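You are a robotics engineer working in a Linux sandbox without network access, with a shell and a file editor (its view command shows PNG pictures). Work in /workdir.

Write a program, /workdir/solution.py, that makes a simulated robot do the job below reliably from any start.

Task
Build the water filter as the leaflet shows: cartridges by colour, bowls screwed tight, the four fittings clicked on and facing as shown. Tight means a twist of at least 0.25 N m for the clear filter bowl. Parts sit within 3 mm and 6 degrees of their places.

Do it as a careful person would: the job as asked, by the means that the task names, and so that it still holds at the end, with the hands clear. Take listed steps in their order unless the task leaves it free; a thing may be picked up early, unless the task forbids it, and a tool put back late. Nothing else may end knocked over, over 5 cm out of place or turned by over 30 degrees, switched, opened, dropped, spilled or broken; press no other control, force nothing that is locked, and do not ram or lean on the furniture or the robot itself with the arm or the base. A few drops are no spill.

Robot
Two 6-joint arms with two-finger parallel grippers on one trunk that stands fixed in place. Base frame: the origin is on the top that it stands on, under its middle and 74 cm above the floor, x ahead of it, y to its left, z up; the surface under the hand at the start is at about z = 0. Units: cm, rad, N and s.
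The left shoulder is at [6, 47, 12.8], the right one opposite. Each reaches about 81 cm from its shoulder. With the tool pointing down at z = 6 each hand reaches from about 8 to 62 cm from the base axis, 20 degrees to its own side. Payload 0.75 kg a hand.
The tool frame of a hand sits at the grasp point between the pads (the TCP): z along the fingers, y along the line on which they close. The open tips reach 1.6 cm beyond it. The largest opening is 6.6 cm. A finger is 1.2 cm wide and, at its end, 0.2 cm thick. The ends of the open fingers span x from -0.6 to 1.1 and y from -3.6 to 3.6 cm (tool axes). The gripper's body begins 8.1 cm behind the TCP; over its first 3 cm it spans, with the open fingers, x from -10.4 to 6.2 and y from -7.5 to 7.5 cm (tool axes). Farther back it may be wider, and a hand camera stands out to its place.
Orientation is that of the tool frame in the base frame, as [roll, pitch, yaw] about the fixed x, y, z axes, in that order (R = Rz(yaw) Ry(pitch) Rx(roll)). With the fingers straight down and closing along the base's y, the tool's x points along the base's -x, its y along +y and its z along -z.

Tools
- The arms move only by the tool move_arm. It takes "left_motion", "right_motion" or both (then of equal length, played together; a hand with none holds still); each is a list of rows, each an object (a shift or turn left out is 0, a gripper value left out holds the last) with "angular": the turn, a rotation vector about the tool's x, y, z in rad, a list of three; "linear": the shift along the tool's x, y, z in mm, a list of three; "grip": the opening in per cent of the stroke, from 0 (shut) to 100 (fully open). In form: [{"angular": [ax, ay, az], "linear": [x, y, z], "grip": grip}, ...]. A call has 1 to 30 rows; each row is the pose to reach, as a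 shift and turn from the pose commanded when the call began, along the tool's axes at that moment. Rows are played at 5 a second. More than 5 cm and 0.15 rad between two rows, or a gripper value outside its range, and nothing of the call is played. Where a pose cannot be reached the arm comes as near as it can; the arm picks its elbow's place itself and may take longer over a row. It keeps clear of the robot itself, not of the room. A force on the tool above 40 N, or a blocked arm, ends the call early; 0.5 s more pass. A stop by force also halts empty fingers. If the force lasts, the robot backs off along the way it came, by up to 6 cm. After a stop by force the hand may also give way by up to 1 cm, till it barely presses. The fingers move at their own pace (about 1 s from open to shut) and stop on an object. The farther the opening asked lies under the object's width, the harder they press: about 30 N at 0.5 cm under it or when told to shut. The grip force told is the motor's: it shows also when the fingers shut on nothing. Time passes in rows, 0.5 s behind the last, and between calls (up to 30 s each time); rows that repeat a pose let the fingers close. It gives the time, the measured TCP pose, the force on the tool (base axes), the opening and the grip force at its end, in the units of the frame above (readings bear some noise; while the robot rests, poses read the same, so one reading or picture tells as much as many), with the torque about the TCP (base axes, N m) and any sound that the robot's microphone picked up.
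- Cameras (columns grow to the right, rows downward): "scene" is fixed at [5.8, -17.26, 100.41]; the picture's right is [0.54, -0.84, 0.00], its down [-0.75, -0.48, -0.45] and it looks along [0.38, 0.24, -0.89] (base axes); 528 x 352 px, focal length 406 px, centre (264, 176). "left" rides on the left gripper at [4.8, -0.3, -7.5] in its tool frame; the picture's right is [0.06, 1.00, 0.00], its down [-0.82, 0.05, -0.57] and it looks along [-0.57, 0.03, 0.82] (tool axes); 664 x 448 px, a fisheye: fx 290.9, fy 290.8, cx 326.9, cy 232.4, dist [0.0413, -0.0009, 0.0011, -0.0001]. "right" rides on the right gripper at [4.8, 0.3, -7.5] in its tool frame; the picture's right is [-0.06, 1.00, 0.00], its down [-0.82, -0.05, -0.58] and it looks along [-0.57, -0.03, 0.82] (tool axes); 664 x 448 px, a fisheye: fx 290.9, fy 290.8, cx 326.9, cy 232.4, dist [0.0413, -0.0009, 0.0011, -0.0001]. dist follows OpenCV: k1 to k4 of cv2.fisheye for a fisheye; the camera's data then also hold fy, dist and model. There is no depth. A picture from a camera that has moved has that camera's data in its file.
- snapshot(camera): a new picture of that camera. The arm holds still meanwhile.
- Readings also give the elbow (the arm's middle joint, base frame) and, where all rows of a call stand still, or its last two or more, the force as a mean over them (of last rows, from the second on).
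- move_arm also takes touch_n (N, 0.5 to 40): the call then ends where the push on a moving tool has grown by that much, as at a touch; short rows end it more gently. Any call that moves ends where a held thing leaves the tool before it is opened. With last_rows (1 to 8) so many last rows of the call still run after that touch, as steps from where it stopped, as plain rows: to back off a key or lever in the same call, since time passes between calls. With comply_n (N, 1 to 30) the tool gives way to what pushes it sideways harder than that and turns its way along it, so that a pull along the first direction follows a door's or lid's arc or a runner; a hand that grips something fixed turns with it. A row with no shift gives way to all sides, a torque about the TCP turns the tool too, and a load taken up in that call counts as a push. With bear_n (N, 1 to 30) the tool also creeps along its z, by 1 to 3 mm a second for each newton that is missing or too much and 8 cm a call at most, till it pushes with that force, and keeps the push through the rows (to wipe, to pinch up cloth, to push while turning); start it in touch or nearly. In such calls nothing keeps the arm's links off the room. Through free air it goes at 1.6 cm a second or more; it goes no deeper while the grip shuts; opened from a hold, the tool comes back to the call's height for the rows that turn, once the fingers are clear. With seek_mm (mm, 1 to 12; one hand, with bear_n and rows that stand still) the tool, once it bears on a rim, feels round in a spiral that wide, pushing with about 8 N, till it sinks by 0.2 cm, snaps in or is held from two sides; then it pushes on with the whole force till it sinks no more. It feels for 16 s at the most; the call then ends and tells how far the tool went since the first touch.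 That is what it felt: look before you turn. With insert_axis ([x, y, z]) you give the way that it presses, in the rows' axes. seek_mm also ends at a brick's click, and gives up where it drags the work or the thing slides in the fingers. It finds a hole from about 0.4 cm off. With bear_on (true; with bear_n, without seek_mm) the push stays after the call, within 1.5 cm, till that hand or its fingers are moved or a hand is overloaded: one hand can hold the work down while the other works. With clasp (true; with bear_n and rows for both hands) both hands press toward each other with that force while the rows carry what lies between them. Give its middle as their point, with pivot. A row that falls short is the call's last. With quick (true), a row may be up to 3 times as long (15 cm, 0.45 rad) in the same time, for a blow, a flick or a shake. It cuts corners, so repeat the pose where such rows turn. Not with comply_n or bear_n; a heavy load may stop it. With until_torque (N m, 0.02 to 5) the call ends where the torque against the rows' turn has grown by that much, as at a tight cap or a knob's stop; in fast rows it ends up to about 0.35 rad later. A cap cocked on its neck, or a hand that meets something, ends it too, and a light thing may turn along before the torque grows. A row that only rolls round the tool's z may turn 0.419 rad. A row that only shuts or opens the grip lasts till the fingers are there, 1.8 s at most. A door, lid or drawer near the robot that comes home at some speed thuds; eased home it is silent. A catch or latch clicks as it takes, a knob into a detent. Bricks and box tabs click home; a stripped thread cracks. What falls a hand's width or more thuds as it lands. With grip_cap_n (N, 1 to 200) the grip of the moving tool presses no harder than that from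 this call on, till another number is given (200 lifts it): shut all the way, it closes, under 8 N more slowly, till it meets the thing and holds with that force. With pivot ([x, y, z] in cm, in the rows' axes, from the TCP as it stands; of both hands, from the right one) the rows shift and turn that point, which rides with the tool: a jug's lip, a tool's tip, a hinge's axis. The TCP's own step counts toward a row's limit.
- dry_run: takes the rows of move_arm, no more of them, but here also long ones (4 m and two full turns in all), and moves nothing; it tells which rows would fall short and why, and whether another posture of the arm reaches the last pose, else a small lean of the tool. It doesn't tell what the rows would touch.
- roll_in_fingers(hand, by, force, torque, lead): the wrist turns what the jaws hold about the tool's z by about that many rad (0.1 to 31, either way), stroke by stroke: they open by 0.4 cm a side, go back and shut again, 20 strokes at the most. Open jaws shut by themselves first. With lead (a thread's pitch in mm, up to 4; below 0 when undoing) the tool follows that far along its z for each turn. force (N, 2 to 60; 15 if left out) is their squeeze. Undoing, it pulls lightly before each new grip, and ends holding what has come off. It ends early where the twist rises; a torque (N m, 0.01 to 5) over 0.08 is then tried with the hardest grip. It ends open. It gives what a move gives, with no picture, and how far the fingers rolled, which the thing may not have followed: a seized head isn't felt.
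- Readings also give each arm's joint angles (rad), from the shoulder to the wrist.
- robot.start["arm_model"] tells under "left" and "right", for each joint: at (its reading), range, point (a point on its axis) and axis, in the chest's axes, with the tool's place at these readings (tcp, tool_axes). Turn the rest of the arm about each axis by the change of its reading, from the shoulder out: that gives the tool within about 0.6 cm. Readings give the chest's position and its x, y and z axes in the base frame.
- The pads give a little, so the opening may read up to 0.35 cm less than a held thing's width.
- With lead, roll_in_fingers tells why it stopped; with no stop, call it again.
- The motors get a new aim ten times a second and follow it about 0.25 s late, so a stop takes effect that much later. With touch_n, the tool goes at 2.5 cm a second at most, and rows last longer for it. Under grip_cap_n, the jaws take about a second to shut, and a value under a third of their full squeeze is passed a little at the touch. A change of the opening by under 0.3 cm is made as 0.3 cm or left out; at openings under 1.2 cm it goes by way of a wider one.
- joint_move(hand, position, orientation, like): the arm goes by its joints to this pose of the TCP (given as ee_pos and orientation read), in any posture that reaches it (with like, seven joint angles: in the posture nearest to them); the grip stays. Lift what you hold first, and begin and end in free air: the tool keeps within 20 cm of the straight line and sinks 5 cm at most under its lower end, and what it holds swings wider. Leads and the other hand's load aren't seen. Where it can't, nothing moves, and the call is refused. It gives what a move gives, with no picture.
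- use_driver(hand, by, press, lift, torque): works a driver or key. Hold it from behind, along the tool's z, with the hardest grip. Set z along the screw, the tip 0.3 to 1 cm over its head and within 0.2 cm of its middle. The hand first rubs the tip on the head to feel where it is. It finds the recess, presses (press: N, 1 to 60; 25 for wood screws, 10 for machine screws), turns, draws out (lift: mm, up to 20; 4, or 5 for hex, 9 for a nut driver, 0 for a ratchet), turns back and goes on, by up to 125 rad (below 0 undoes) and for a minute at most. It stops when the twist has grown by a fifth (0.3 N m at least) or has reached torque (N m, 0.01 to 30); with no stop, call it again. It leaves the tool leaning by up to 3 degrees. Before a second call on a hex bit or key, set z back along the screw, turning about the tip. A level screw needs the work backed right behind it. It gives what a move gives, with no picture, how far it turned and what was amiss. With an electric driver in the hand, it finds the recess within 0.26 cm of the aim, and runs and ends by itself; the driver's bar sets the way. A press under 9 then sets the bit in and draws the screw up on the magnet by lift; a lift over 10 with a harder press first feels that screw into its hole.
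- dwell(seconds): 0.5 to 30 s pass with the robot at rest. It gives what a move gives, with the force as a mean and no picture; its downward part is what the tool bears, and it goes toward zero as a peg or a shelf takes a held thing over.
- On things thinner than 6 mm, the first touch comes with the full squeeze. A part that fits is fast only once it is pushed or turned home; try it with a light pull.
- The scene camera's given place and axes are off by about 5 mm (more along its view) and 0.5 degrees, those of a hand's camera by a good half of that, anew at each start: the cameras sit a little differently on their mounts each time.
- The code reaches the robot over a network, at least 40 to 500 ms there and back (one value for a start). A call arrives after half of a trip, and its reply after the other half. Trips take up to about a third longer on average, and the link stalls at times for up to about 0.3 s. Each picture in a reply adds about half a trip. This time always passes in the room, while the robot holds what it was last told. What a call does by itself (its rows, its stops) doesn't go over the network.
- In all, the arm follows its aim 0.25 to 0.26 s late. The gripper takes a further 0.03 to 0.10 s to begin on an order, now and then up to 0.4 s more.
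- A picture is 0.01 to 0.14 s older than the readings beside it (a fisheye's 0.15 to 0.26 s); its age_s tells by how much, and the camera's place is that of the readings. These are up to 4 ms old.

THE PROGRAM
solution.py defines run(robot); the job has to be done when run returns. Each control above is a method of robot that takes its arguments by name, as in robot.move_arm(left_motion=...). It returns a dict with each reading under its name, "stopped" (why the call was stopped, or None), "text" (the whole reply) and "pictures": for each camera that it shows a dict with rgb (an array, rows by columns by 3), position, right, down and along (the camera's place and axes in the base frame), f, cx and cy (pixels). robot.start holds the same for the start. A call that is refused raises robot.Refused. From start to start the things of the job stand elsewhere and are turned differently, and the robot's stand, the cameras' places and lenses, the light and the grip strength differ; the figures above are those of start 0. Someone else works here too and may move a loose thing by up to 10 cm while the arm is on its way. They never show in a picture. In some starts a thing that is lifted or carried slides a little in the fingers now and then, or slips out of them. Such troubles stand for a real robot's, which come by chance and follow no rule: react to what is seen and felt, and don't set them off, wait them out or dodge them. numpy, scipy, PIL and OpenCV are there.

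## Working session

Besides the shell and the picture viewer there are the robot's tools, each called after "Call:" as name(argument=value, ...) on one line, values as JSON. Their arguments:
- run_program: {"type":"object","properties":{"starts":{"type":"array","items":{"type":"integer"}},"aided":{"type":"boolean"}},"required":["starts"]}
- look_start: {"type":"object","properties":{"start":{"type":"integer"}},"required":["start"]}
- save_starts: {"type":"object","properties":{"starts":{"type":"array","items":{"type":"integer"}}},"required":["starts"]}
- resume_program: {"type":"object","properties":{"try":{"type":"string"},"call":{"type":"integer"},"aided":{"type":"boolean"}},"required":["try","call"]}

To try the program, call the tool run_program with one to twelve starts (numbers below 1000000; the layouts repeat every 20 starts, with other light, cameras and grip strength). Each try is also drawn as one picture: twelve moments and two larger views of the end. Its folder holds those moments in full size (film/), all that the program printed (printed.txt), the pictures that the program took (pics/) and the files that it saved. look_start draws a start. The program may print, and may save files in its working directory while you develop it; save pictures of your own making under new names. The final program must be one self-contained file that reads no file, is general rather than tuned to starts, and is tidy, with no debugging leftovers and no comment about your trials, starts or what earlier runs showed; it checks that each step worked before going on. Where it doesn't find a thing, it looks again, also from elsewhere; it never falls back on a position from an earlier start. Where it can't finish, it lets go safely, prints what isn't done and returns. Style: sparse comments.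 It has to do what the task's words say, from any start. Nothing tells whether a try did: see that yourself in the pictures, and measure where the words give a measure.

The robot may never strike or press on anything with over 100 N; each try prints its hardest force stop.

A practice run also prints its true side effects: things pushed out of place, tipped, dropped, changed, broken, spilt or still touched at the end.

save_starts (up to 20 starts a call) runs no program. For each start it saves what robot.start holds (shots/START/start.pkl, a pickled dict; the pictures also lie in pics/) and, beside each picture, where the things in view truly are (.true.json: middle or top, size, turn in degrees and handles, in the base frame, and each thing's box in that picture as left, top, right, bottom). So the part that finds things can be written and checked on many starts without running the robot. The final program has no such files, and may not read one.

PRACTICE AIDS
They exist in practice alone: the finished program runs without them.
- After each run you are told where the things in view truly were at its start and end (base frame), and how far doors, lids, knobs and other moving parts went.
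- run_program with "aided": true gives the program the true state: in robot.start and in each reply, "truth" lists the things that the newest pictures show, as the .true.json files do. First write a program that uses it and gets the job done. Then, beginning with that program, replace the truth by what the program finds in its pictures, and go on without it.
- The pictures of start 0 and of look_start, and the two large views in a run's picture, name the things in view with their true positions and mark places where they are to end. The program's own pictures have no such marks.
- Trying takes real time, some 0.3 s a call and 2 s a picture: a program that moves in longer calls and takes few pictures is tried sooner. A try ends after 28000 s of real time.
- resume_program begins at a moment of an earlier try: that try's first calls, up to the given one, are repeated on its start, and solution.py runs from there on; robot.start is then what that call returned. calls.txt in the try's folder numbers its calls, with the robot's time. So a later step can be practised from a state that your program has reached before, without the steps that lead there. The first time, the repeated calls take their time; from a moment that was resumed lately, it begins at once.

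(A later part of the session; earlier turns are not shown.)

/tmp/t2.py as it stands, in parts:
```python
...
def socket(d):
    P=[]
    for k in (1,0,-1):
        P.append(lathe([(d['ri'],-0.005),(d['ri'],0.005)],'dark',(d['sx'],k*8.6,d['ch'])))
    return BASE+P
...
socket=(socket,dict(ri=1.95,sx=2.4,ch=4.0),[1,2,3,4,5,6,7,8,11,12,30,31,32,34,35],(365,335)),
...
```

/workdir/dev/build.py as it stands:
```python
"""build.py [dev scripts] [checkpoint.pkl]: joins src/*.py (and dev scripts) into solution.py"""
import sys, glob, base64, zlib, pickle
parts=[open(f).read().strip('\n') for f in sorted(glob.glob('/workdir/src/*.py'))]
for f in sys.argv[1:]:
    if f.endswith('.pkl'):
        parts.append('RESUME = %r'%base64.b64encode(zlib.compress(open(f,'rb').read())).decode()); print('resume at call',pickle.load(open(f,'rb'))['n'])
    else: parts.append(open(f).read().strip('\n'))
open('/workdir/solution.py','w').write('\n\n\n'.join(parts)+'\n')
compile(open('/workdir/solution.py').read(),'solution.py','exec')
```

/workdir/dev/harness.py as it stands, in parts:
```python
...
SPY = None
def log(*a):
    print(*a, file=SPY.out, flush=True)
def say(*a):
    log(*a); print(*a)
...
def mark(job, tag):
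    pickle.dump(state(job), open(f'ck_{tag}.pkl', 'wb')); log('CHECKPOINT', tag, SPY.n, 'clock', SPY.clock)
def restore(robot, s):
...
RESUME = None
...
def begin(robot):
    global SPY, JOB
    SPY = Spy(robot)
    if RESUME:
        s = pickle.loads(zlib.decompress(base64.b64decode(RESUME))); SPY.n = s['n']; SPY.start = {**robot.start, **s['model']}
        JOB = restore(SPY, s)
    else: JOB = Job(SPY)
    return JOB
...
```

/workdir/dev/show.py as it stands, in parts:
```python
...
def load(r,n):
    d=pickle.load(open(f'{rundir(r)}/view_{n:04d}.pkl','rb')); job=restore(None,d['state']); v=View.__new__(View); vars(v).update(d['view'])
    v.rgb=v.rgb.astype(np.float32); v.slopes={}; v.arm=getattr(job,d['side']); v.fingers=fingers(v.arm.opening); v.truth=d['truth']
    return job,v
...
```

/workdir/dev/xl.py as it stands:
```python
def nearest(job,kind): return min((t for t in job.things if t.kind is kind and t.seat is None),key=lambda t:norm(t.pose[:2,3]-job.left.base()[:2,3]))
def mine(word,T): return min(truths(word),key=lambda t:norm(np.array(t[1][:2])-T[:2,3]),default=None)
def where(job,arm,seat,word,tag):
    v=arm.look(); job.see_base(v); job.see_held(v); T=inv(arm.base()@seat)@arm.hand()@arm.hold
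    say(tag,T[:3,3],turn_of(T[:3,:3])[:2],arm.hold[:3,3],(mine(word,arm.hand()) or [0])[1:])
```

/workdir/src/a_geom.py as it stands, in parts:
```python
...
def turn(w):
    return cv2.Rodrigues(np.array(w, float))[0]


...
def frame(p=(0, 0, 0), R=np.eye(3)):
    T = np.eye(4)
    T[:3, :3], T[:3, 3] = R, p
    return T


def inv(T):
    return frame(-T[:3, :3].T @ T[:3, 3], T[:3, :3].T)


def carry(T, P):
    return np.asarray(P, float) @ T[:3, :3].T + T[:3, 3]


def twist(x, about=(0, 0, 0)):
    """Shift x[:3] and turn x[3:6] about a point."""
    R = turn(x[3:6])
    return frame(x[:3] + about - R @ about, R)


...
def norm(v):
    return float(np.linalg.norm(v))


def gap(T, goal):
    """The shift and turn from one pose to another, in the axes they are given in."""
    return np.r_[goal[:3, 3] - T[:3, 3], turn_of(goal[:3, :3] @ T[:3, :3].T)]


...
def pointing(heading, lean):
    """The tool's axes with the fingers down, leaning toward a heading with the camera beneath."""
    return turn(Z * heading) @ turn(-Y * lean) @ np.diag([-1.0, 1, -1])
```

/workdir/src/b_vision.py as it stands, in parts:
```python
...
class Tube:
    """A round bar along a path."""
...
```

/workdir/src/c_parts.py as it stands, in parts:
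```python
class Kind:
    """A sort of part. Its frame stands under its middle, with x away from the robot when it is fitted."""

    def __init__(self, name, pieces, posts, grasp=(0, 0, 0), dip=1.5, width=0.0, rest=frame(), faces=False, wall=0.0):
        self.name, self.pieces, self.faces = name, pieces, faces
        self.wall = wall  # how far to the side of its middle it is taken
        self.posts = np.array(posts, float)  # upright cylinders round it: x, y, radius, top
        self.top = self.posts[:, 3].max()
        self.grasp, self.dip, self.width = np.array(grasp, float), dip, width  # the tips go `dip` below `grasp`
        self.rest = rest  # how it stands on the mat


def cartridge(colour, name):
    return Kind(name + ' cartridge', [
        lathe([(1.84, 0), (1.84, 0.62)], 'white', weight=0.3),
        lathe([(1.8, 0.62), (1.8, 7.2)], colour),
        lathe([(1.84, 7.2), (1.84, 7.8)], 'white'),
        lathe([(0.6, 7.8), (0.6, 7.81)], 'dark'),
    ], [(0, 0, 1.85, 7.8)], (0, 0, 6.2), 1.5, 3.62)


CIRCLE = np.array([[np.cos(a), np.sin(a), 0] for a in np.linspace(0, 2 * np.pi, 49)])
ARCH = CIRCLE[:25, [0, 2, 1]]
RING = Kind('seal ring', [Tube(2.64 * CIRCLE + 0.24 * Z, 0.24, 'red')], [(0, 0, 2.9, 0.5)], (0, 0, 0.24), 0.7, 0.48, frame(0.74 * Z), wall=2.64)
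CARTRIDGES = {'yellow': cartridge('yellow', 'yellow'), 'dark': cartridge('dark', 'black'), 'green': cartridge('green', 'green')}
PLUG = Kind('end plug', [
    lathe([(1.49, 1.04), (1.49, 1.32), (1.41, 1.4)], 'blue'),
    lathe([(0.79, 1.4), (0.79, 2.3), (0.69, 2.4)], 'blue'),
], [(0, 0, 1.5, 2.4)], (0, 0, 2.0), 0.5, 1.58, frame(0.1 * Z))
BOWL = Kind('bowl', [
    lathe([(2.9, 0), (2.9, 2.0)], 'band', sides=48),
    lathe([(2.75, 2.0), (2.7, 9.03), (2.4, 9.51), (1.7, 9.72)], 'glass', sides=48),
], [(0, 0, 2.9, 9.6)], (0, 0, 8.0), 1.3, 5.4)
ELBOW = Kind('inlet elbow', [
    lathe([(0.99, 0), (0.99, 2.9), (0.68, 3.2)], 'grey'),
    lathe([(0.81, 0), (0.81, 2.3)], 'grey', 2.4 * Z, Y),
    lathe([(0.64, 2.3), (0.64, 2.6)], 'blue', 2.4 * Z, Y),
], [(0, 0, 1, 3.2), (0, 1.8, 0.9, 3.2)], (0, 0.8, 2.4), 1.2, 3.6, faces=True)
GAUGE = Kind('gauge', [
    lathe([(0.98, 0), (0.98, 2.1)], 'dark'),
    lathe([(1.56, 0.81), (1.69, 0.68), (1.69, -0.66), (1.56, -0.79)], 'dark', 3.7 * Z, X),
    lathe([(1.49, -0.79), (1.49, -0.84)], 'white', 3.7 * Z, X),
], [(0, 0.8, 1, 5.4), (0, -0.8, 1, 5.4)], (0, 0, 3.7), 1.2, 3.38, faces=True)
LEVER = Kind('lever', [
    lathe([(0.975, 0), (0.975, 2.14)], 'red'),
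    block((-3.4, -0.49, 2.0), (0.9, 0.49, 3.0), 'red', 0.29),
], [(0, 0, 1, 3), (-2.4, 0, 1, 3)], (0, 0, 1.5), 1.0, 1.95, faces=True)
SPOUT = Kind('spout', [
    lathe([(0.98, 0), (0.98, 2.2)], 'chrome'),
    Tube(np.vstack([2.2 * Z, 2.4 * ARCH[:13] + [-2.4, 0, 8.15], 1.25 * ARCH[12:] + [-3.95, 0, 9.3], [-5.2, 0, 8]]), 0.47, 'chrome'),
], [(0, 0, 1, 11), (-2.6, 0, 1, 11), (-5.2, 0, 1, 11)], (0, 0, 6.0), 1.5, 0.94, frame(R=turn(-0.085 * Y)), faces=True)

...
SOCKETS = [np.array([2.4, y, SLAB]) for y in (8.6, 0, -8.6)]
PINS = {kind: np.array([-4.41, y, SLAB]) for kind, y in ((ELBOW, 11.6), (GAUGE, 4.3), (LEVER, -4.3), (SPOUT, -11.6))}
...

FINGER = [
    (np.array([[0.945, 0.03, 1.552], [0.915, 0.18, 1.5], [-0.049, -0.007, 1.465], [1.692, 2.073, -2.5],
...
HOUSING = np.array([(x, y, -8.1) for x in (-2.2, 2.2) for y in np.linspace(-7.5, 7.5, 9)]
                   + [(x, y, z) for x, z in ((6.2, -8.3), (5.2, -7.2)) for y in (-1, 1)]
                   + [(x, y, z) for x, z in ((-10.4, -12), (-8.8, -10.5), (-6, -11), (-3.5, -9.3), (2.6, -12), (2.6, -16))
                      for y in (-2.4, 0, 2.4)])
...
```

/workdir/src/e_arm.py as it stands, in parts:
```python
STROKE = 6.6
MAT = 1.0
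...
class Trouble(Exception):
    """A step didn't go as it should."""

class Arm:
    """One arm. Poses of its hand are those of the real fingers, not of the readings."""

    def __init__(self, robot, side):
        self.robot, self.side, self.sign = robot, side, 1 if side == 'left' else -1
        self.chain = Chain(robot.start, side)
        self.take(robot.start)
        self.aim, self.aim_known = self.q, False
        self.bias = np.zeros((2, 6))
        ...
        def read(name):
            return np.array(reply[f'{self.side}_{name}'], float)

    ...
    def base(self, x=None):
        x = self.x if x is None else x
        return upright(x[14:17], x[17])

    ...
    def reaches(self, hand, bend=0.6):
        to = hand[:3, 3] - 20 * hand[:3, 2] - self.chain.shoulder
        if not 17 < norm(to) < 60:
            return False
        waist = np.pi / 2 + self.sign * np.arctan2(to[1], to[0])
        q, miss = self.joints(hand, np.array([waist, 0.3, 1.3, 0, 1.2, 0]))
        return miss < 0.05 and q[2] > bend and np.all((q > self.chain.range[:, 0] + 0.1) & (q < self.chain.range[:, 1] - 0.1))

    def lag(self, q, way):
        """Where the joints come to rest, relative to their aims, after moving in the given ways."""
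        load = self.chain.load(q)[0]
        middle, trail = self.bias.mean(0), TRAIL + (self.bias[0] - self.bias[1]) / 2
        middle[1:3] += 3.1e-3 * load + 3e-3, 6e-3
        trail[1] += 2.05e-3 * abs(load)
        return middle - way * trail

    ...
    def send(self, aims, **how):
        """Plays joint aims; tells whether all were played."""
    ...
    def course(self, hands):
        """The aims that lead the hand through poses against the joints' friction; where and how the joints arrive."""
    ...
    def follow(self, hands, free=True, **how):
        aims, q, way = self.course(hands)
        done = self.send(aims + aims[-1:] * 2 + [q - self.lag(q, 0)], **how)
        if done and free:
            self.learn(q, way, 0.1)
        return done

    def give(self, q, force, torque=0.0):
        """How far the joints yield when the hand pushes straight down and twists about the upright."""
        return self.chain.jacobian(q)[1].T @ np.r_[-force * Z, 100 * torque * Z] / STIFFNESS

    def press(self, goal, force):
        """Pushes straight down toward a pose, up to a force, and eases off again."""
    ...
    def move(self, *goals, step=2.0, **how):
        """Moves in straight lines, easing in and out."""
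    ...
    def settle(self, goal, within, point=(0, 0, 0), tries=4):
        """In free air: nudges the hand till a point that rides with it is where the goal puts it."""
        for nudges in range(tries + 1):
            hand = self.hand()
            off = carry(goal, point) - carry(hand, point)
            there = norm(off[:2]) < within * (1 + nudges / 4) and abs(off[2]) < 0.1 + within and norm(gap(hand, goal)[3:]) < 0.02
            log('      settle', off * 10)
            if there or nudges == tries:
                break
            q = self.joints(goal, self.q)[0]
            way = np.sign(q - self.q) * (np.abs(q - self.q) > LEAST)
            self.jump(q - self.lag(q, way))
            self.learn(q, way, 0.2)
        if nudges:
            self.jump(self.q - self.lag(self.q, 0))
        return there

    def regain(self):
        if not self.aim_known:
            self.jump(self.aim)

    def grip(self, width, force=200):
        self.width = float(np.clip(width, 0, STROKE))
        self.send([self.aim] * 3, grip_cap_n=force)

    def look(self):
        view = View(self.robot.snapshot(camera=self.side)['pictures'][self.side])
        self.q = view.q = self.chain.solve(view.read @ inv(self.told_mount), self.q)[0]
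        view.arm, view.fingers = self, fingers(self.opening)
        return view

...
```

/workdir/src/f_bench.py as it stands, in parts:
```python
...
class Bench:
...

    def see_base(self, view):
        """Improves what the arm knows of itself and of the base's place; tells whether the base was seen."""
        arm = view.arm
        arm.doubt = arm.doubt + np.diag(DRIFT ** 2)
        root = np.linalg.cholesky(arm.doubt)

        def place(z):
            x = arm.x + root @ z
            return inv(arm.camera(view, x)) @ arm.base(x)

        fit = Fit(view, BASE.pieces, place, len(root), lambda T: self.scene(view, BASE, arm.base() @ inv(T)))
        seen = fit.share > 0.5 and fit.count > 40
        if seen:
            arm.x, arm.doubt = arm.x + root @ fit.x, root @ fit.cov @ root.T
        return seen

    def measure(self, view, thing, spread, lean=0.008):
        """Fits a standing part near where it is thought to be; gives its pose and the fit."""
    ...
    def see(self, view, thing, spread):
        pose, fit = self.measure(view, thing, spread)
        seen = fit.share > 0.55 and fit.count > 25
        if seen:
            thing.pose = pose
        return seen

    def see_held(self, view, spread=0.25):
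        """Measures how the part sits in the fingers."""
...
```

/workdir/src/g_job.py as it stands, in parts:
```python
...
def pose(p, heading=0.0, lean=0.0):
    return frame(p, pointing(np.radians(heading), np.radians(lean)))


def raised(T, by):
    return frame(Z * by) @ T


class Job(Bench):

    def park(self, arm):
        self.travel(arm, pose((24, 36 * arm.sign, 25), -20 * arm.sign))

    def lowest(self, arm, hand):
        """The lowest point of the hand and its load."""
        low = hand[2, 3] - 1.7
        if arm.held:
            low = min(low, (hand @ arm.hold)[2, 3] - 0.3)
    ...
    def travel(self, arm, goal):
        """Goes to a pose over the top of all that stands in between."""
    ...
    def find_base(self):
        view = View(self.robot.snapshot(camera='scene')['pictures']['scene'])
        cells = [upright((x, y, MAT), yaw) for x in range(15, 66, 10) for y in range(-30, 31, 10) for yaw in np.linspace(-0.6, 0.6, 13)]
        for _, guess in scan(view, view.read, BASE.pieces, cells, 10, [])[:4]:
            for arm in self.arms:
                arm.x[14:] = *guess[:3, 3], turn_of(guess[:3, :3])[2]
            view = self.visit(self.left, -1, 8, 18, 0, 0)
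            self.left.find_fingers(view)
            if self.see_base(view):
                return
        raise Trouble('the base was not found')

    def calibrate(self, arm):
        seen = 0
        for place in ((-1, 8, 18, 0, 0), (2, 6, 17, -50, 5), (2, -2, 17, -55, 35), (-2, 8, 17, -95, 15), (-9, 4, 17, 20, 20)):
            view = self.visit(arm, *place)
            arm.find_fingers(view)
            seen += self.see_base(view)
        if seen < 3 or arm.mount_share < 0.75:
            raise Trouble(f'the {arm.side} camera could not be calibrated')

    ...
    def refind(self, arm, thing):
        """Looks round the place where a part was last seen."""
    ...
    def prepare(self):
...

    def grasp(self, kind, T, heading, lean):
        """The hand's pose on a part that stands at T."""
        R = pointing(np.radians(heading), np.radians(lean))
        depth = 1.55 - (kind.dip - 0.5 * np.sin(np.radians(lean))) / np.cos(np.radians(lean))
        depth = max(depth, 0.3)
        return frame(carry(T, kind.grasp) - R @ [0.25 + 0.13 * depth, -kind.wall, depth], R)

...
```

```bash
cd /workdir && python3 - <<'E'
p='src/e_arm.py'; s=open(p).read()
s=s.replace("            log('      settle', off * 10)\n","")
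s=s.replace("""    def grip(self, width, force=200):""","""    def relax(self):
        self.send([self.q - self.lag(self.q, 0)] * 2)

    def grip(self, width, force=200):""")
open(p,'w').write(s)

p='src/c_parts.py'; s=open(p).read()
s=s.replace("""    def __init__(self, name, pieces, posts, grasp=(0, 0, 0), dip=1.5, width=0.0, rest=frame(), faces=False, wall=0.0):
        self.name, self.pieces, self.faces = name, pieces, faces
        self.wall = wall  # how far to the side of its middle it is taken
""","""    def __init__(self, name, pieces, posts, grasp=(0, 0, 0), dip=1.5, width=0.0, mouth=1.3,
                 rest=frame(), faces=False, wall=0.0, lean=50, squeeze=200):
        self.name, self.pieces, self.faces = name, pieces, faces
        self.mouth = mouth  # how high over its seat it meets what takes it
        self.wall = wall  # how far to the side of its middle it is taken
        self.lean, self.squeeze = lean, squeeze  # the most that the hand may lean and press
""")
s=s.replace("(0, 0, 6.2), 1.5, 3.62)","(0, 0, 6.2), 1.5, 3.62, 1.9)")
s=s.replace("""RING = Kind('seal ring', [Tube(2.64 * CIRCLE + 0.24 * Z, 0.24, 'red')], [(0, 0, 2.9, 0.5)], (0, 0, 0.24), 0.7, 0.48, frame(0.74 * Z), wall=2.64)""",
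"""RING = Kind('seal ring', [
    Tube(2.64 * CIRCLE + 0.24 * Z, 0.24, 'red'),
], [(0, 0, 2.9, 0.5)], (0, 0, 0.24), 0.7, 0.48, 1.45, frame(0.74 * Z), wall=2.64, squeeze=10)""")
s=s.replace("(0, 0, 2.0), 0.5, 1.58, frame(0.1 * Z))","(0, 0, 2.0), 0.5, 1.58, 1.1, frame(0.1 * Z))")
s=s.replace("(0, 0, 8.0), 1.3, 5.4)","(0, 0, 8.0), 1.3, 5.4, 9.5, lean=35)")
s=s.replace("1.5, 0.94, frame(R=turn(-0.085 * Y)), faces=True)","1.5, 0.94, rest=frame(R=turn(-0.085 * Y)), faces=True, lean=10)")
s=s.replace("""FINGER = [""","""STEPS = [
    *[(RING, frame(SOCKETS[k]), f'socket {k + 1}') for k in (2, 1, 0)],
    *[(list(CARTRIDGES.values())[k], frame(SOCKETS[k]), f'socket {k + 1}') for k in (2, 1, 0)],
    *[(PLUG, frame(SOCKETS[k] + 6.82 * Z), f'cartridge {k + 1}') for k in (2, 1, 0)],
    *[(BOWL, frame(SOCKETS[k] + 0.4 * Z), f'socket {k + 1}') for k in (0, 1, 2)],
    *[(kind, frame(PINS[kind]), 'its pin') for kind in (GAUGE, ELBOW, SPOUT, LEVER)],
]

FINGER = [""")
open(p,'w').write(s)

p='src/f_bench.py'; s=open(p).read()
s=s.replace("""    def see_base(self, view):""","""    def see_base(self, view, least=15):""").replace("fit.share > 0.5 and fit.count > 40","fit.share > 0.5 and fit.count > least")
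open(p,'w').write(s)

p='src/g_job.py'; s=open(p).read()
s=s[:s.index("    def grasp(self, kind")].rstrip()+'\n'
s=s.replace("class Job(Bench):\n","class Scout(Bench):\n    \"\"\"Moves the hands about and finds the things.\"\"\"\n")
s=s.replace("""def raised(T, by):
    return frame(Z * by) @ T
""","""def raised(T, by):
    return frame(Z * by) @ T


def heading_of(T):
    return float(np.degrees(np.arctan2(T[1, 0], T[0, 0])))


def tilt_of(T):
    return float(np.degrees(np.arccos(np.clip(T[2, 2], -1, 1))))
""")
s=s.replace("""        self.travel(arm, pose((24, 36 * arm.sign, 25), -20 * arm.sign))
""","""        goal = pose((24, 36 * arm.sign, 25), -20 * arm.sign)
        if norm(gap(arm.hand(), goal)[:3]) > 4:
            self.travel(arm, goal)

    def make_way(self, arm):
        self.park(self.right if arm is self.left else self.left)
""")
s=s.replace("            if self.see_base(view):\n                return","            if self.see_base(view, 40):\n                return").replace("seen += self.see_base(view)","seen += self.see_base(view, 40)")
open(p,'w').write(s)
E
cat > src/h_hands.py <<'E'
class Hands(Scout):
    """Takes parts up and carries them."""

    def grasp(self, kind, T, heading, lean):
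        """The hand's pose on a part that stands at T."""
        R = pointing(np.radians(heading), np.radians(lean))
        depth = 1.55 - (kind.dip - 0.5 * np.sin(np.radians(lean))) / np.cos(np.radians(lean))
        depth = max(depth, 0.3)
        return frame(carry(T, kind.grasp) - R @ [0.25 + 0.13 * depth, -kind.wall, depth], R)

    def strain(self, arm, hand, rise, thing):
        """How awkward it is to hold a part at a pose and to lift it from there."""
        wrist = hand[:3, 3] - 20 * hand[:3, 2] - arm.chain.shoulder
        far, near = max(norm(wrist), norm(wrist + Z * rise)), norm(wrist[:2])
        opening = min(STROKE, thing.kind.width + 1.6)
        jaws = np.vstack([(points + Y * opening / 2) * [1, side, 1] for points, _ in FINGER for side in (1, -1)])
        points = carry(hand, np.vstack([jaws[jaws[:, 2] < 0], HOUSING]))
        behind = 15 - carry(inv(arm.base()), points)[:, 0].max()
        room = min(self.room(arm, points, thing).min(), points[:, 2].min() - MAT, behind)
        if far > 59 or near < 14 or room < 0.2:
            return np.inf
        return max(0, far - 53) ** 2 / 5 + max(0, 24 - near) / 3 + 2 * max(0, 1.8 - room) ** 2

    def plan(self, thing, seat, rise):
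        """The arm, the lean of its hand, and the headings at which to take a part and to put it on a seat."""
        kind, options = thing.kind, []
        for arm in self.arms:
            goal, yaw = arm.base() @ seat, np.degrees(arm.x[17])
            for lean in range(0, kind.lean + 1, 5):
                def best(T, headings, rise, bent):
                    return min((self.strain(arm, self.grasp(kind, T, h, lean), rise, thing) + abs(h - yaw) / bent, h)
                               for h in headings)

                if kind.faces:
                    take, put = best(thing.pose, [heading_of(thing.pose)], 4, 60), best(goal, [yaw], rise, 60)
                else:
                    take = best(thing.pose, yaw + np.arange(-80, 81, 10), 4, 30)
                    put = best(goal, yaw - arm.sign * np.arange(-10, 81, 5), rise, 60)
                options.append((take[0] + put[0] + abs(lean - 5) / 10, len(options), arm, lean, take[1], put[1]))
        cost, _, *choice = min(options)
        return choice if np.isfinite(cost) else None

    def pick(self, arm, thing, heading, lean):
        kind = thing.kind

        def goal():
            return self.grasp(kind, thing.pose, heading_of(thing.pose) if kind.faces else heading, lean)

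        over = kind.top - kind.grasp[2] + kind.dip + 1.0
        self.make_way(arm)
        arm.width = min(STROKE, kind.width + 1.8)
        self.travel(arm, raised(goal(), over))
        for height, spread in ((over, 0.8), (0.45, 0.25)):
            if height < over:
                arm.move(raised(goal(), height), step=0.8)
            view = arm.look()
            self.see_base(view)
            if not self.see(view, thing, spread):
                raise Lost(f'the {kind.name} is not where it was')
            arm.settle(raised(goal(), height), 0.2, tries=2)
        arm.settle(goal(), 0.08, 1.0 * Z)
        arm.grip(0, kind.squeeze)
        arm.held, arm.hold = thing, inv(arm.hand()) @ thing.pose
        if abs(arm.opening - kind.width + 0.1) > 0.45:
            raise Lost(f'the fingers missed the {kind.name}')
        arm.move(raised(arm.hand(), 2.5), step=0.8)
        self.watch(arm)

    def watch(self, arm):
        """Looks at the base and at the part in the hand."""
        view = arm.look()
        self.see_base(view)
        if not (self.see_held(view) or self.see_held(view, 0.7)):
            raise Lost(f'the {arm.held.kind.name} is not seen in the hand')

    def offset(self, arm, seat):
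        """The pose of the held part relative to a seat."""
        return inv(arm.base() @ seat) @ arm.hand() @ arm.hold

    def centred(self, arm, seat, heading, height):
        """The hand's pose that holds its part straight over a seat."""
        seat = raised(arm.base() @ seat, height)
        hand = seat @ inv(arm.hold)
        if arm.held.kind.faces:
            return hand
        return twist(np.r_[0, 0, 0, 0, 0, np.radians(heading) - np.arctan2(-hand[0, 1], hand[1, 1])], seat[:3, 3]) @ hand

    def align(self, arm, seat, heading, height, within):
        """Brings the held part over its seat by sight."""
        for _ in range(5):
            self.watch(arm)
            off = self.offset(arm, seat)[:3, 3] - height * Z
            close = norm(off[:2]) < 0.25 and abs(off[2]) < 0.5
            if arm.settle(self.centred(arm, seat, heading, height), within, arm.hold[:3, 3]) and close:
                return
        raise Trouble(f'the {arm.held.kind.name} would not line up')

    def bring(self, thing, seat, choice, height, within):
        """Takes a part and holds it over a seat; gives the arm and its heading."""
        arm, lean, take, put = choice
        self.pick(arm, thing, take, lean)
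        self.travel(arm, self.centred(arm, seat, put, height + 0.9))
        self.align(arm, seat, put, height, within)
        return arm, put

    def release(self, arm, rise):
        thing = arm.held
        thing.pose, arm.held = arm.hand() @ arm.hold, None
        arm.grip(thing.kind.width + (0.9 if thing.kind is RING else 1.6))
        arm.move(raised(arm.hand(), rise), step=0.8)

    def hand_over(self, thing):
        """Sets a part down in front of the base, where both hands reach it."""
        arm, kind = self.left, thing.kind
        spots = np.array([[x, y, 0] for x in np.arange(-13, -8, 0.25) for y in np.arange(-16, 16, 0.25)])
        places = carry(arm.base(), spots)
        room = self.room(arm, places, thing) - kind.posts[0, 2]
        far = np.max([np.linalg.norm(places - a.chain.shoulder, axis=1) for a in self.arms], axis=0)
        best = np.argmin(np.where(room > 0.4, far - 8 * np.minimum(room, 1.5), np.inf))
        spot = frame(spots[best])
        choice = room[best] > 0.4 and self.plan(thing, spot, 6)
        if not choice:
            raise Trouble(f'no hand can take the {kind.name} to its place')
        arm, heading = self.bring(thing, spot, choice, 5.5, 0.2)
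        arm.move(self.centred(arm, spot, heading, 0.8), step=1.0)
        self.align(arm, spot, heading, 0.5, 0.15)
        arm.press(self.centred(arm, spot, heading, 0), 3)
        self.release(arm, 4)
        self.park(arm)
        other = self.right if arm is self.left else self.left
        thing.pose = other.base() @ inv(arm.base()) @ thing.pose
E
cat > src/i_job.py <<'E'
PUSHES = (6, 12, 20, 28)
TIGHT = 0.4


class Job(Hands):
    """Builds the filter."""

    def seated(self, arm, thing, seat):
        """Looks whether a part that was let go sits on its seat; gives how it lies relative to it."""
        view = arm.look()
        self.see_base(view)
        thing.pose = arm.base() @ seat
        thing.pose, fit = self.measure(view, thing, 0.25, 0.08 if thing.kind is RING else 0.02)
        if fit.share < 0.5 or fit.count < 20:
            raise Lost(f'the {thing.kind.name} is not seen on its seat')
        return inv(arm.base() @ seat) @ thing.pose

    def lay_ring(self, thing, seat, choice):
        arm, heading = self.bring(thing, seat, choice, RING.mouth + 0.5, 0.05)
        self.release(arm, 2.0)
        for _ in range(2):
            if self.seated(arm, thing, seat)[2, 3] < 0.15:
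                return
            self.push_ring(arm, seat, heading, choice[1])
        raise Trouble('the seal ring hangs on its socket')

    def push_ring(self, arm, seat, heading, lean):
        """Pushes a ring down round its socket with both fingertips."""
        R, tip = pointing(np.radians(heading), np.radians(lean)), np.array([0.7, 0, 1.55])

        def straddling(height):
            return frame(carry(arm.base() @ seat, height * Z) - R @ tip, R)

        arm.width = 4.95
        arm.move(straddling(3.0))
        self.see_base(arm.look())
        arm.settle(straddling(2.2), 0.06, tip)
        arm.press(straddling(0.6), 4)
        arm.width = 5.6
        arm.move(straddling(4.0), step=0.8)

    def push_home(self, thing, seat, choice):
        kind = thing.kind
        arm, heading = self.bring(thing, seat, choice, kind.mouth + 0.5, 0.05)
        arm.move(self.centred(arm, seat, heading, kind.mouth - 0.6), step=0.4, free=False)
        self.watch(arm)
        for force in PUSHES:
            arm.press(self.centred(arm, seat, heading, 0.3 if force == PUSHES[0] else 0), force)
            self.watch(arm)
            height = self.offset(arm, seat)[2, 3]
            if height < 0.12 and force >= PUSHES[-2]:
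                break
        self.release(arm, 3.0)
        if self.seated(arm, thing, seat)[2, 3] > 0.2:
            raise Trouble(f'the {kind.name} did not go home')

    def sweep(self, arm, thing, seat, heading, lean):
        """The headings between which the hand can turn a bowl on its socket."""
        def easy(h):
            hand = self.grasp(BOWL, arm.base() @ seat, h, lean)
            return self.strain(arm, hand, 1.0, thing) < 4.5 and arm.reaches(hand)

        ends = []
        for way in (5, -5):
            end = heading
            while abs(end - heading) < 90 and easy(end + way):
                end += way
            ends.append(end)
        spare = max(0, ends[0] - ends[1] - 130) / 2
        return ends[0] - spare, ends[1] + spare

    def stroke(self, arm, seat, degrees):
        """Turns the held bowl clockwise about its axis; tells whether its twist stopped the hand."""
        start, axis = arm.hand(), carry(arm.base() @ seat, (0, 0, 0))
        angles = np.linspace(0, -np.radians(degrees), int(abs(degrees) / 5) + 2)[1:]
        aims, _, _ = arm.course([twist(np.r_[0, 0, 0, 0, 0, a], axis) @ start for a in angles])
        arm.send([aim + arm.give(aim, 5) for aim in aims + aims[-1:]], until_torque=TIGHT)
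        stopped = 'torque' in (arm.reply['stopped'] or '')
        arm.relax()
        return stopped

    def screw_bowl(self, thing, seat, choice):
        lean = choice[1]
        arm, heading = self.bring(thing, seat, choice, BOWL.mouth + 0.3, 0.15)
        arm.move(self.centred(arm, seat, heading, 2.1), step=1.0)
        self.align(arm, seat, heading, 1.6, 0.05)
        for force in (2, 6):
            arm.press(self.centred(arm, seat, heading, 0.5), force)
            self.watch(arm)
        first, last = self.sweep(arm, thing, seat, heading, lean)
        stops, degrees = 0, max(heading - last, 10)
        for _ in range(int(1500 / (first - last)) + 3):
            stops = stops + 1 if self.stroke(arm, seat, degrees) else 0
            self.watch(arm)
            height = self.offset(arm, seat)[2, 3]
            if stops == 2:
                break
            arm.held, bowl = None, raised(arm.base() @ seat, height)
            arm.grip(STROKE)
            arm.regain()
            now = heading_of(arm.hand() @ frame(R=turn(np.pi * Y)))
            arm.follow([self.grasp(BOWL, bowl, h, lean) for h in np.linspace(now, first, int(abs(first - now) / 7) + 2)])
            arm.grip(0)
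            arm.held, arm.hold, degrees = thing, inv(arm.hand()) @ bowl, first - last
        self.release(arm, 4.0)
        if stops < 2 or self.seated(arm, thing, seat)[2, 3] > 0.2:
            raise Trouble('the bowl did not screw tight')

    def loose(self, kind):
        """The loose part of a kind that stands nearest to the base."""
        parts = [t for t in self.things if t.kind is kind and t.seat is None]
        if not parts:
            raise Trouble(f'no {kind.name} was found')
        return min(parts, key=lambda t: norm(t.pose[:2, 3] - self.left.base()[:2, 3]))

    def fit(self, kind, seat):
        for _ in range(4):
            thing = self.loose(kind)
            try:
                choice = self.plan(thing, seat, kind.mouth + 0.8)
                if not choice:
                    self.hand_over(thing)
                    continue
                {RING: self.lay_ring, BOWL: self.screw_bowl}.get(kind, self.push_home)(thing, seat, choice)
                thing.seat = seat
                return
            except Lost as trouble:
                print(trouble)
                arm = min(self.arms, key=lambda a: norm(a.hand()[:2, 3] - thing.pose[:2, 3]) - 100 * (a.held is thing))
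                if arm.held:
                    self.release(arm, 3.0)
                self.refind(arm, thing)
        raise Trouble(f'the {kind.name} could not be fitted')

    def to_do(self):
        return [step for step in STEPS if not any(t.kind is step[0] and t.seat is not None and np.allclose(t.seat, step[1]) for t in self.things)]

    def build(self):
        for kind, seat, _ in self.to_do():
            self.fit(kind, seat)

    def finish(self):
        for arm in self.arms:
            if arm.held:
                self.release(arm, 3.0)
            self.park(arm)
        for kind, _, place in self.to_do():
            print(f'Not done: the {kind.name} on {place}.')


def run(robot):
    job = Job(robot)
    try:
        job.prepare()
        job.build()
    except Trouble as trouble:
        print(f'Stopped: {trouble}.')
    job.finish()
E
python3 - <<'E'
p='/workdir/src/e_arm.py'; s=open(p).read()
s=s.replace('''class Arm:''','''class Lost(Trouble):
    """A part isn't where it should be."""


class Arm:''')
open(p,'w').write(s)
E
cat > dev/full.py <<'E'
import os
def brief(a):
    if isinstance(a,Arm): return a.side
    if isinstance(a,Thing): return a.kind.name+str(a.pose[:3,3])
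    if isinstance(a,Kind): return a.name
    if isinstance(a,np.ndarray): return str(a[:3,3] if a.shape==(4,4) else a)
    if isinstance(a,(list,tuple)): return '('+' '.join(brief(x) for x in a)+')'
    if isinstance(a,float): return f'{a:.2f}'
    return str(a) if not isinstance(a,View) else 'view'
def traced(cls,name,loud=False):
    f=getattr(cls,name)
    def g(self,*a,**k):
        try: r=f(self,*a,**k)
        except Exception as e:
            if not getattr(e,'told',0): e.told=1; say(f'!! {SPY.n} {name}: {type(e).__name__} {e}')
            raise
        (say if loud else log)(f'{SPY.n} {name}',brief(a),'->',brief(r)); return r
    setattr(cls,name,g)
for _n in 'plan sweep stroke pick align release hand_over refind seated push_ring offset find_base calibrate survey fit travel watch'.split():
    if hasattr(Job,_n): traced(Job,_n)
traced(Arm,'press'); traced(Arm,'settle')
_jfit=Job.fit
def jfit(self,kind,seat,*a):
    mark(self,f'{SPY.n:04d}'); log('=====',kind.name,seat[:3,3]); return _jfit(self,kind,seat,*a)
Job.fit=jfit
_watch=Job.watch
def watch(self,arm,*a,**k):
    try: return _watch(self,arm,*a,**k)
    finally:
        if arm.held and SPY.truth:
            T=arm.hand()@arm.hold; log('   held',T[:3,3],'hold',arm.hold[:3,3],'tilt',round(tilt_of(T),1),'truth',mine(arm.held.kind.name.split()[-1],T))
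Job.watch=watch
def run(robot):
    job=begin(robot); t0=time.time()
    try:
        if not RESUME: job.prepare()
        job.build()
    except Trouble as e: say('Stopped:',e)
    except Exception: say(traceback.format_exc()[-900:])
    mark(job,'end'); job.finish(); say('calls',SPY.n,'pics',SPY.snaps,'real',round(time.time()-t0))
E
python3 - <<'E'
import pickle,numpy as np
s=pickle.load(open('/tmp/ck17.pkl','rb'))
for n,d in s['things']:
    if n=='end plug': d['seat'][2,3]=2.6+6.82
pickle.dump(s,open('/tmp/ck17b.pkl','wb'))
E
python3 dev/build.py dev/harness.py dev/xl.py dev/full.py /tmp/ck17b.pkl
cat > /tmp/p1.py <<'E'
import sys; sys.path.insert(0,'/workdir/dev')
from show import *
job=restore(None,pickle.load(open('/tmp/ck17b.pkl','rb')))
print([(k.name,p) for k,_,p in job.to_do()])
for kind,seat,place in job.to_do():
    t=job.loose(kind); t0=time.time(); c=job.plan(t,seat,kind.mouth+0.8); print(kind.name,place,c and (c[0].side,*c[1:]),round(time.time()-t0,1))
    if kind is BOWL:
        if not c:
            print(job.plan(t,frame((-10.2,3.9,0)),6)); t.pose=job.left.base()@frame((-10.2,3.9,0)); c=job.plan(t,seat,kind.mouth+0.8); print(c)
        print(job.sweep(c[0],t,seat,c[3],c[1]))
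    t.seat=seat
E
python3 /tmp/p1.py
```

```text
resume at call 331
[('bowl', 'socket 1'), ('bowl', 'socket 2'), ('bowl', 'socket 3'), ('gauge', 'its pin'), ('inlet elbow', 'its pin'), ('spout', 'its pin'), ('lever', 'its pin')]
bowl socket 1 ('right', 35, np.float64(0.9443738306661762), np.float64(55.94437383066617)) 0.3
(np.float64(85.94437383066617), np.float64(30.944373830666173))
bowl socket 2 ('right', 30, np.float64(0.9443738306661762), np.float64(45.94437383066617)) 0.3
(np.float64(120.94437383066617), np.float64(-4.055626169333827))
bowl socket 3 ('right', 20, np.float64(0.9443738306661762), np.float64(15.944373830666176)) 0.3
(np.float64(105.94437383066618), np.float64(-9.055626169333824))
gauge its pin ('left', 20, 0.519244587014095, np.float64(1.018476316090832)) 0.0
inlet elbow its pin ('left', 5, 0.6215008400064067, np.float64(1.018476316090832)) 0.0
spout its pin ('right', 5, 1.0773738711124718, np.float64(0.9443738306661762)) 0.0
lever its pin None 0.0
```

```bash
cd /workdir && python3 - <<'E'
p='src/c_parts.py'; s=open(p).read()
s=s.replace("(GAUGE, ELBOW, SPOUT, LEVER)]","(GAUGE, ELBOW, LEVER, SPOUT)]")
open(p,'w').write(s)
p='src/h_hands.py'; s=open(p).read()
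s=s.replace("def plan(self, thing, seat, rise):","def plan(self, thing, seat, rise, most=100):").replace("return choice if np.isfinite(cost) else None","return choice if cost < most else None")
open(p,'w').write(s)
p='src/i_job.py'; s=open(p).read()
s=s.replace("""        for _ in range(4):
            thing = self.loose(kind)
            try:
                choice = self.plan(thing, seat, kind.mouth + 0.8)
                if not choice:
""","""        most = 6 if kind is BOWL else 100
        for _ in range(4):
            thing = self.loose(kind)
            try:
                choice = self.plan(thing, seat, kind.mouth + 0.8, most)
                if not choice:
                    most = 100
""")
open(p,'w').write(s)
E
python3 dev/build.py dev/harness.py dev/xl.py dev/full.py /tmp/ck17b.pkl; sed -i 's/c=job.plan(t,seat,kind.mouth+0.8); print(kind/c=job.plan(t,seat,kind.mouth+0.8,6 if kind is BOWL else 100); print(kind/' /tmp/p1.py; python3 /tmp/p1.py
```

```text
resume at call 331
[('bowl', 'socket 1'), ('bowl', 'socket 2'), ('bowl', 'socket 3'), ('gauge', 'its pin'), ('inlet elbow', 'its pin'), ('lever', 'its pin'), ('spout', 'its pin')]
bowl socket 1 None 0.3
[<vis.Arm object at 0x7f19944b42d0>, 15, np.float64(0.9443738306661762), np.float64(30.944373830666176)]
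[<vis.Arm object at 0x7f19947716a0>, 30, np.float64(1.018476316090832), np.float64(-23.981523683909167)]
(np.float64(23.518476316090833), np.float64(-106.48152368390916))
bowl socket 2 ('right', 30, np.float64(0.9443738306661762), np.float64(45.94437383066617)) 0.4
(np.float64(120.94437383066617), np.float64(-4.055626169333827))
bowl socket 3 ('right', 20, np.float64(0.9443738306661762), np.float64(15.944373830666176)) 0.4
(np.float64(105.94437383066618), np.float64(-9.055626169333824))
gauge its pin ('left', 20, 0.519244587014095, np.float64(1.018476316090832)) 0.0
inlet elbow its pin ('left', 5, 0.6215008400064067, np.float64(1.018476316090832)) 0.0
lever its pin ('right', 5, 0.48173182658155445, np.float64(0.9443738306661762)) 0.0
spout its pin ('right', 5, 1.0773738711124718, np.float64(0.9443738306661762)) 0.0
```

Call:
resume_program(try="017_start0", call=331, aided=true)

```text
start 0: the program ran to its end; ended at 1449 s after 380 calls; force stops 0; side effects: none; picture: runs/022_start0/film.png
truly, at the start (base frame, cm): water filter base middle [40.4, -2.5, 3.3], turned -89.0 degrees; red seal ring middle [26.7, 30.7, 2.0], turned -89.0 degrees; yellow filter cartridge middle [43.3, 23.6, 4.9], turned -89.0 degrees; blue end plug middle [35.2, 30.9, 2.3], turned -89.0 degrees; red seal ring middle [26.8, 23.2, 2.0], turned -89.0 degrees; black filter cartridge middle [43.2, 31.1, 4.9], turned -89.0 degrees; blue end plug middle [35.3, 23.4, 2.3], turned -89.0 degrees; red seal ring middle [27.0, 15.7, 2.0], turned -89.0 degrees; green filter cartridge middle [43.5, 16.1, 4.9], turned -89.0 degrees; blue end plug middle [35.5, 15.9, 2.3], turned -89.0 degrees; clear filter bowl middle [43.8, -22.4, 5.8], turned -89.0 degrees; clear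 filter bowl middle [44.1, -32.4, 5.8], turned -89.0 degrees; clear filter bowl middle [35.1, -36.1, 5.8], turned -89.0 degrees; grey inlet elbow middle [27.2, 6.0, 2.6], turned -89.0 degrees; filter gauge middle [27.4, -3.8, 3.7], turned -89.0 degrees; red filter lever middle [27.7, -12.3, 2.5], turned -89.0 degrees
truly, at the end (base frame, cm): water filter base middle [40.4, -2.5, 3.3], turned -89.0 degrees; red seal ring middle [42.6, 6.2, 3.8], turned -87.0 degrees; yellow filter cartridge middle [42.5, 6.1, 7.5], turned -108.0 degrees; blue end plug middle [42.6, 6.1, 11.6], turned -104.0 degrees; red seal ring middle [42.8, -2.4, 3.8], turned -132.0 degrees; black filter cartridge middle [42.7, -2.5, 7.5], turned -124.0 degrees; blue end plug middle [42.8, -2.5, 11.6], turned -129.0 degrees; red seal ring middle [43.0, -11.0, 3.8], turned -146.0 degrees; green filter cartridge middle [43.0, -11.0, 7.5], turned -144.0 degrees; blue end plug middle [43.0, -11.0, 11.6], turned -141.0 degrees; clear filter bowl middle [42.5, 6.1, 8.8], turned -154.0 degrees; clear filter bowl middle [42.8, -2.5, 8.8], turned 117.0 degrees; clear filter bowl middle [43.0, -11.1, 8.8], turned 101.0 degrees; grey inlet elbow middle [27.2, 6.0, 2.6], turned -89.0 degrees; filter gauge middle [35.9, 1.7, 6.3], turned -89.0 degrees; red filter lever middle [27.7, -12.3, 2.5], turned -89.0 degrees
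!! 335 pick: Lost the bowl is not where it was
the bowl is not where it was
!! 340 pick: Lost the bowl is not where it was
the bowl is not where it was
!! 699 pick: Lost the inlet elbow is not where it was
the inlet elbow is not where it was
!! 710 fit: Trouble no inlet elbow was found
Stopped: no inlet elbow was found
Not done: the inlet elbow on its pin.
Not done: the lever on its pin.
Not done: the spout on its pin.
calls 711 pics 86 real 2160
```

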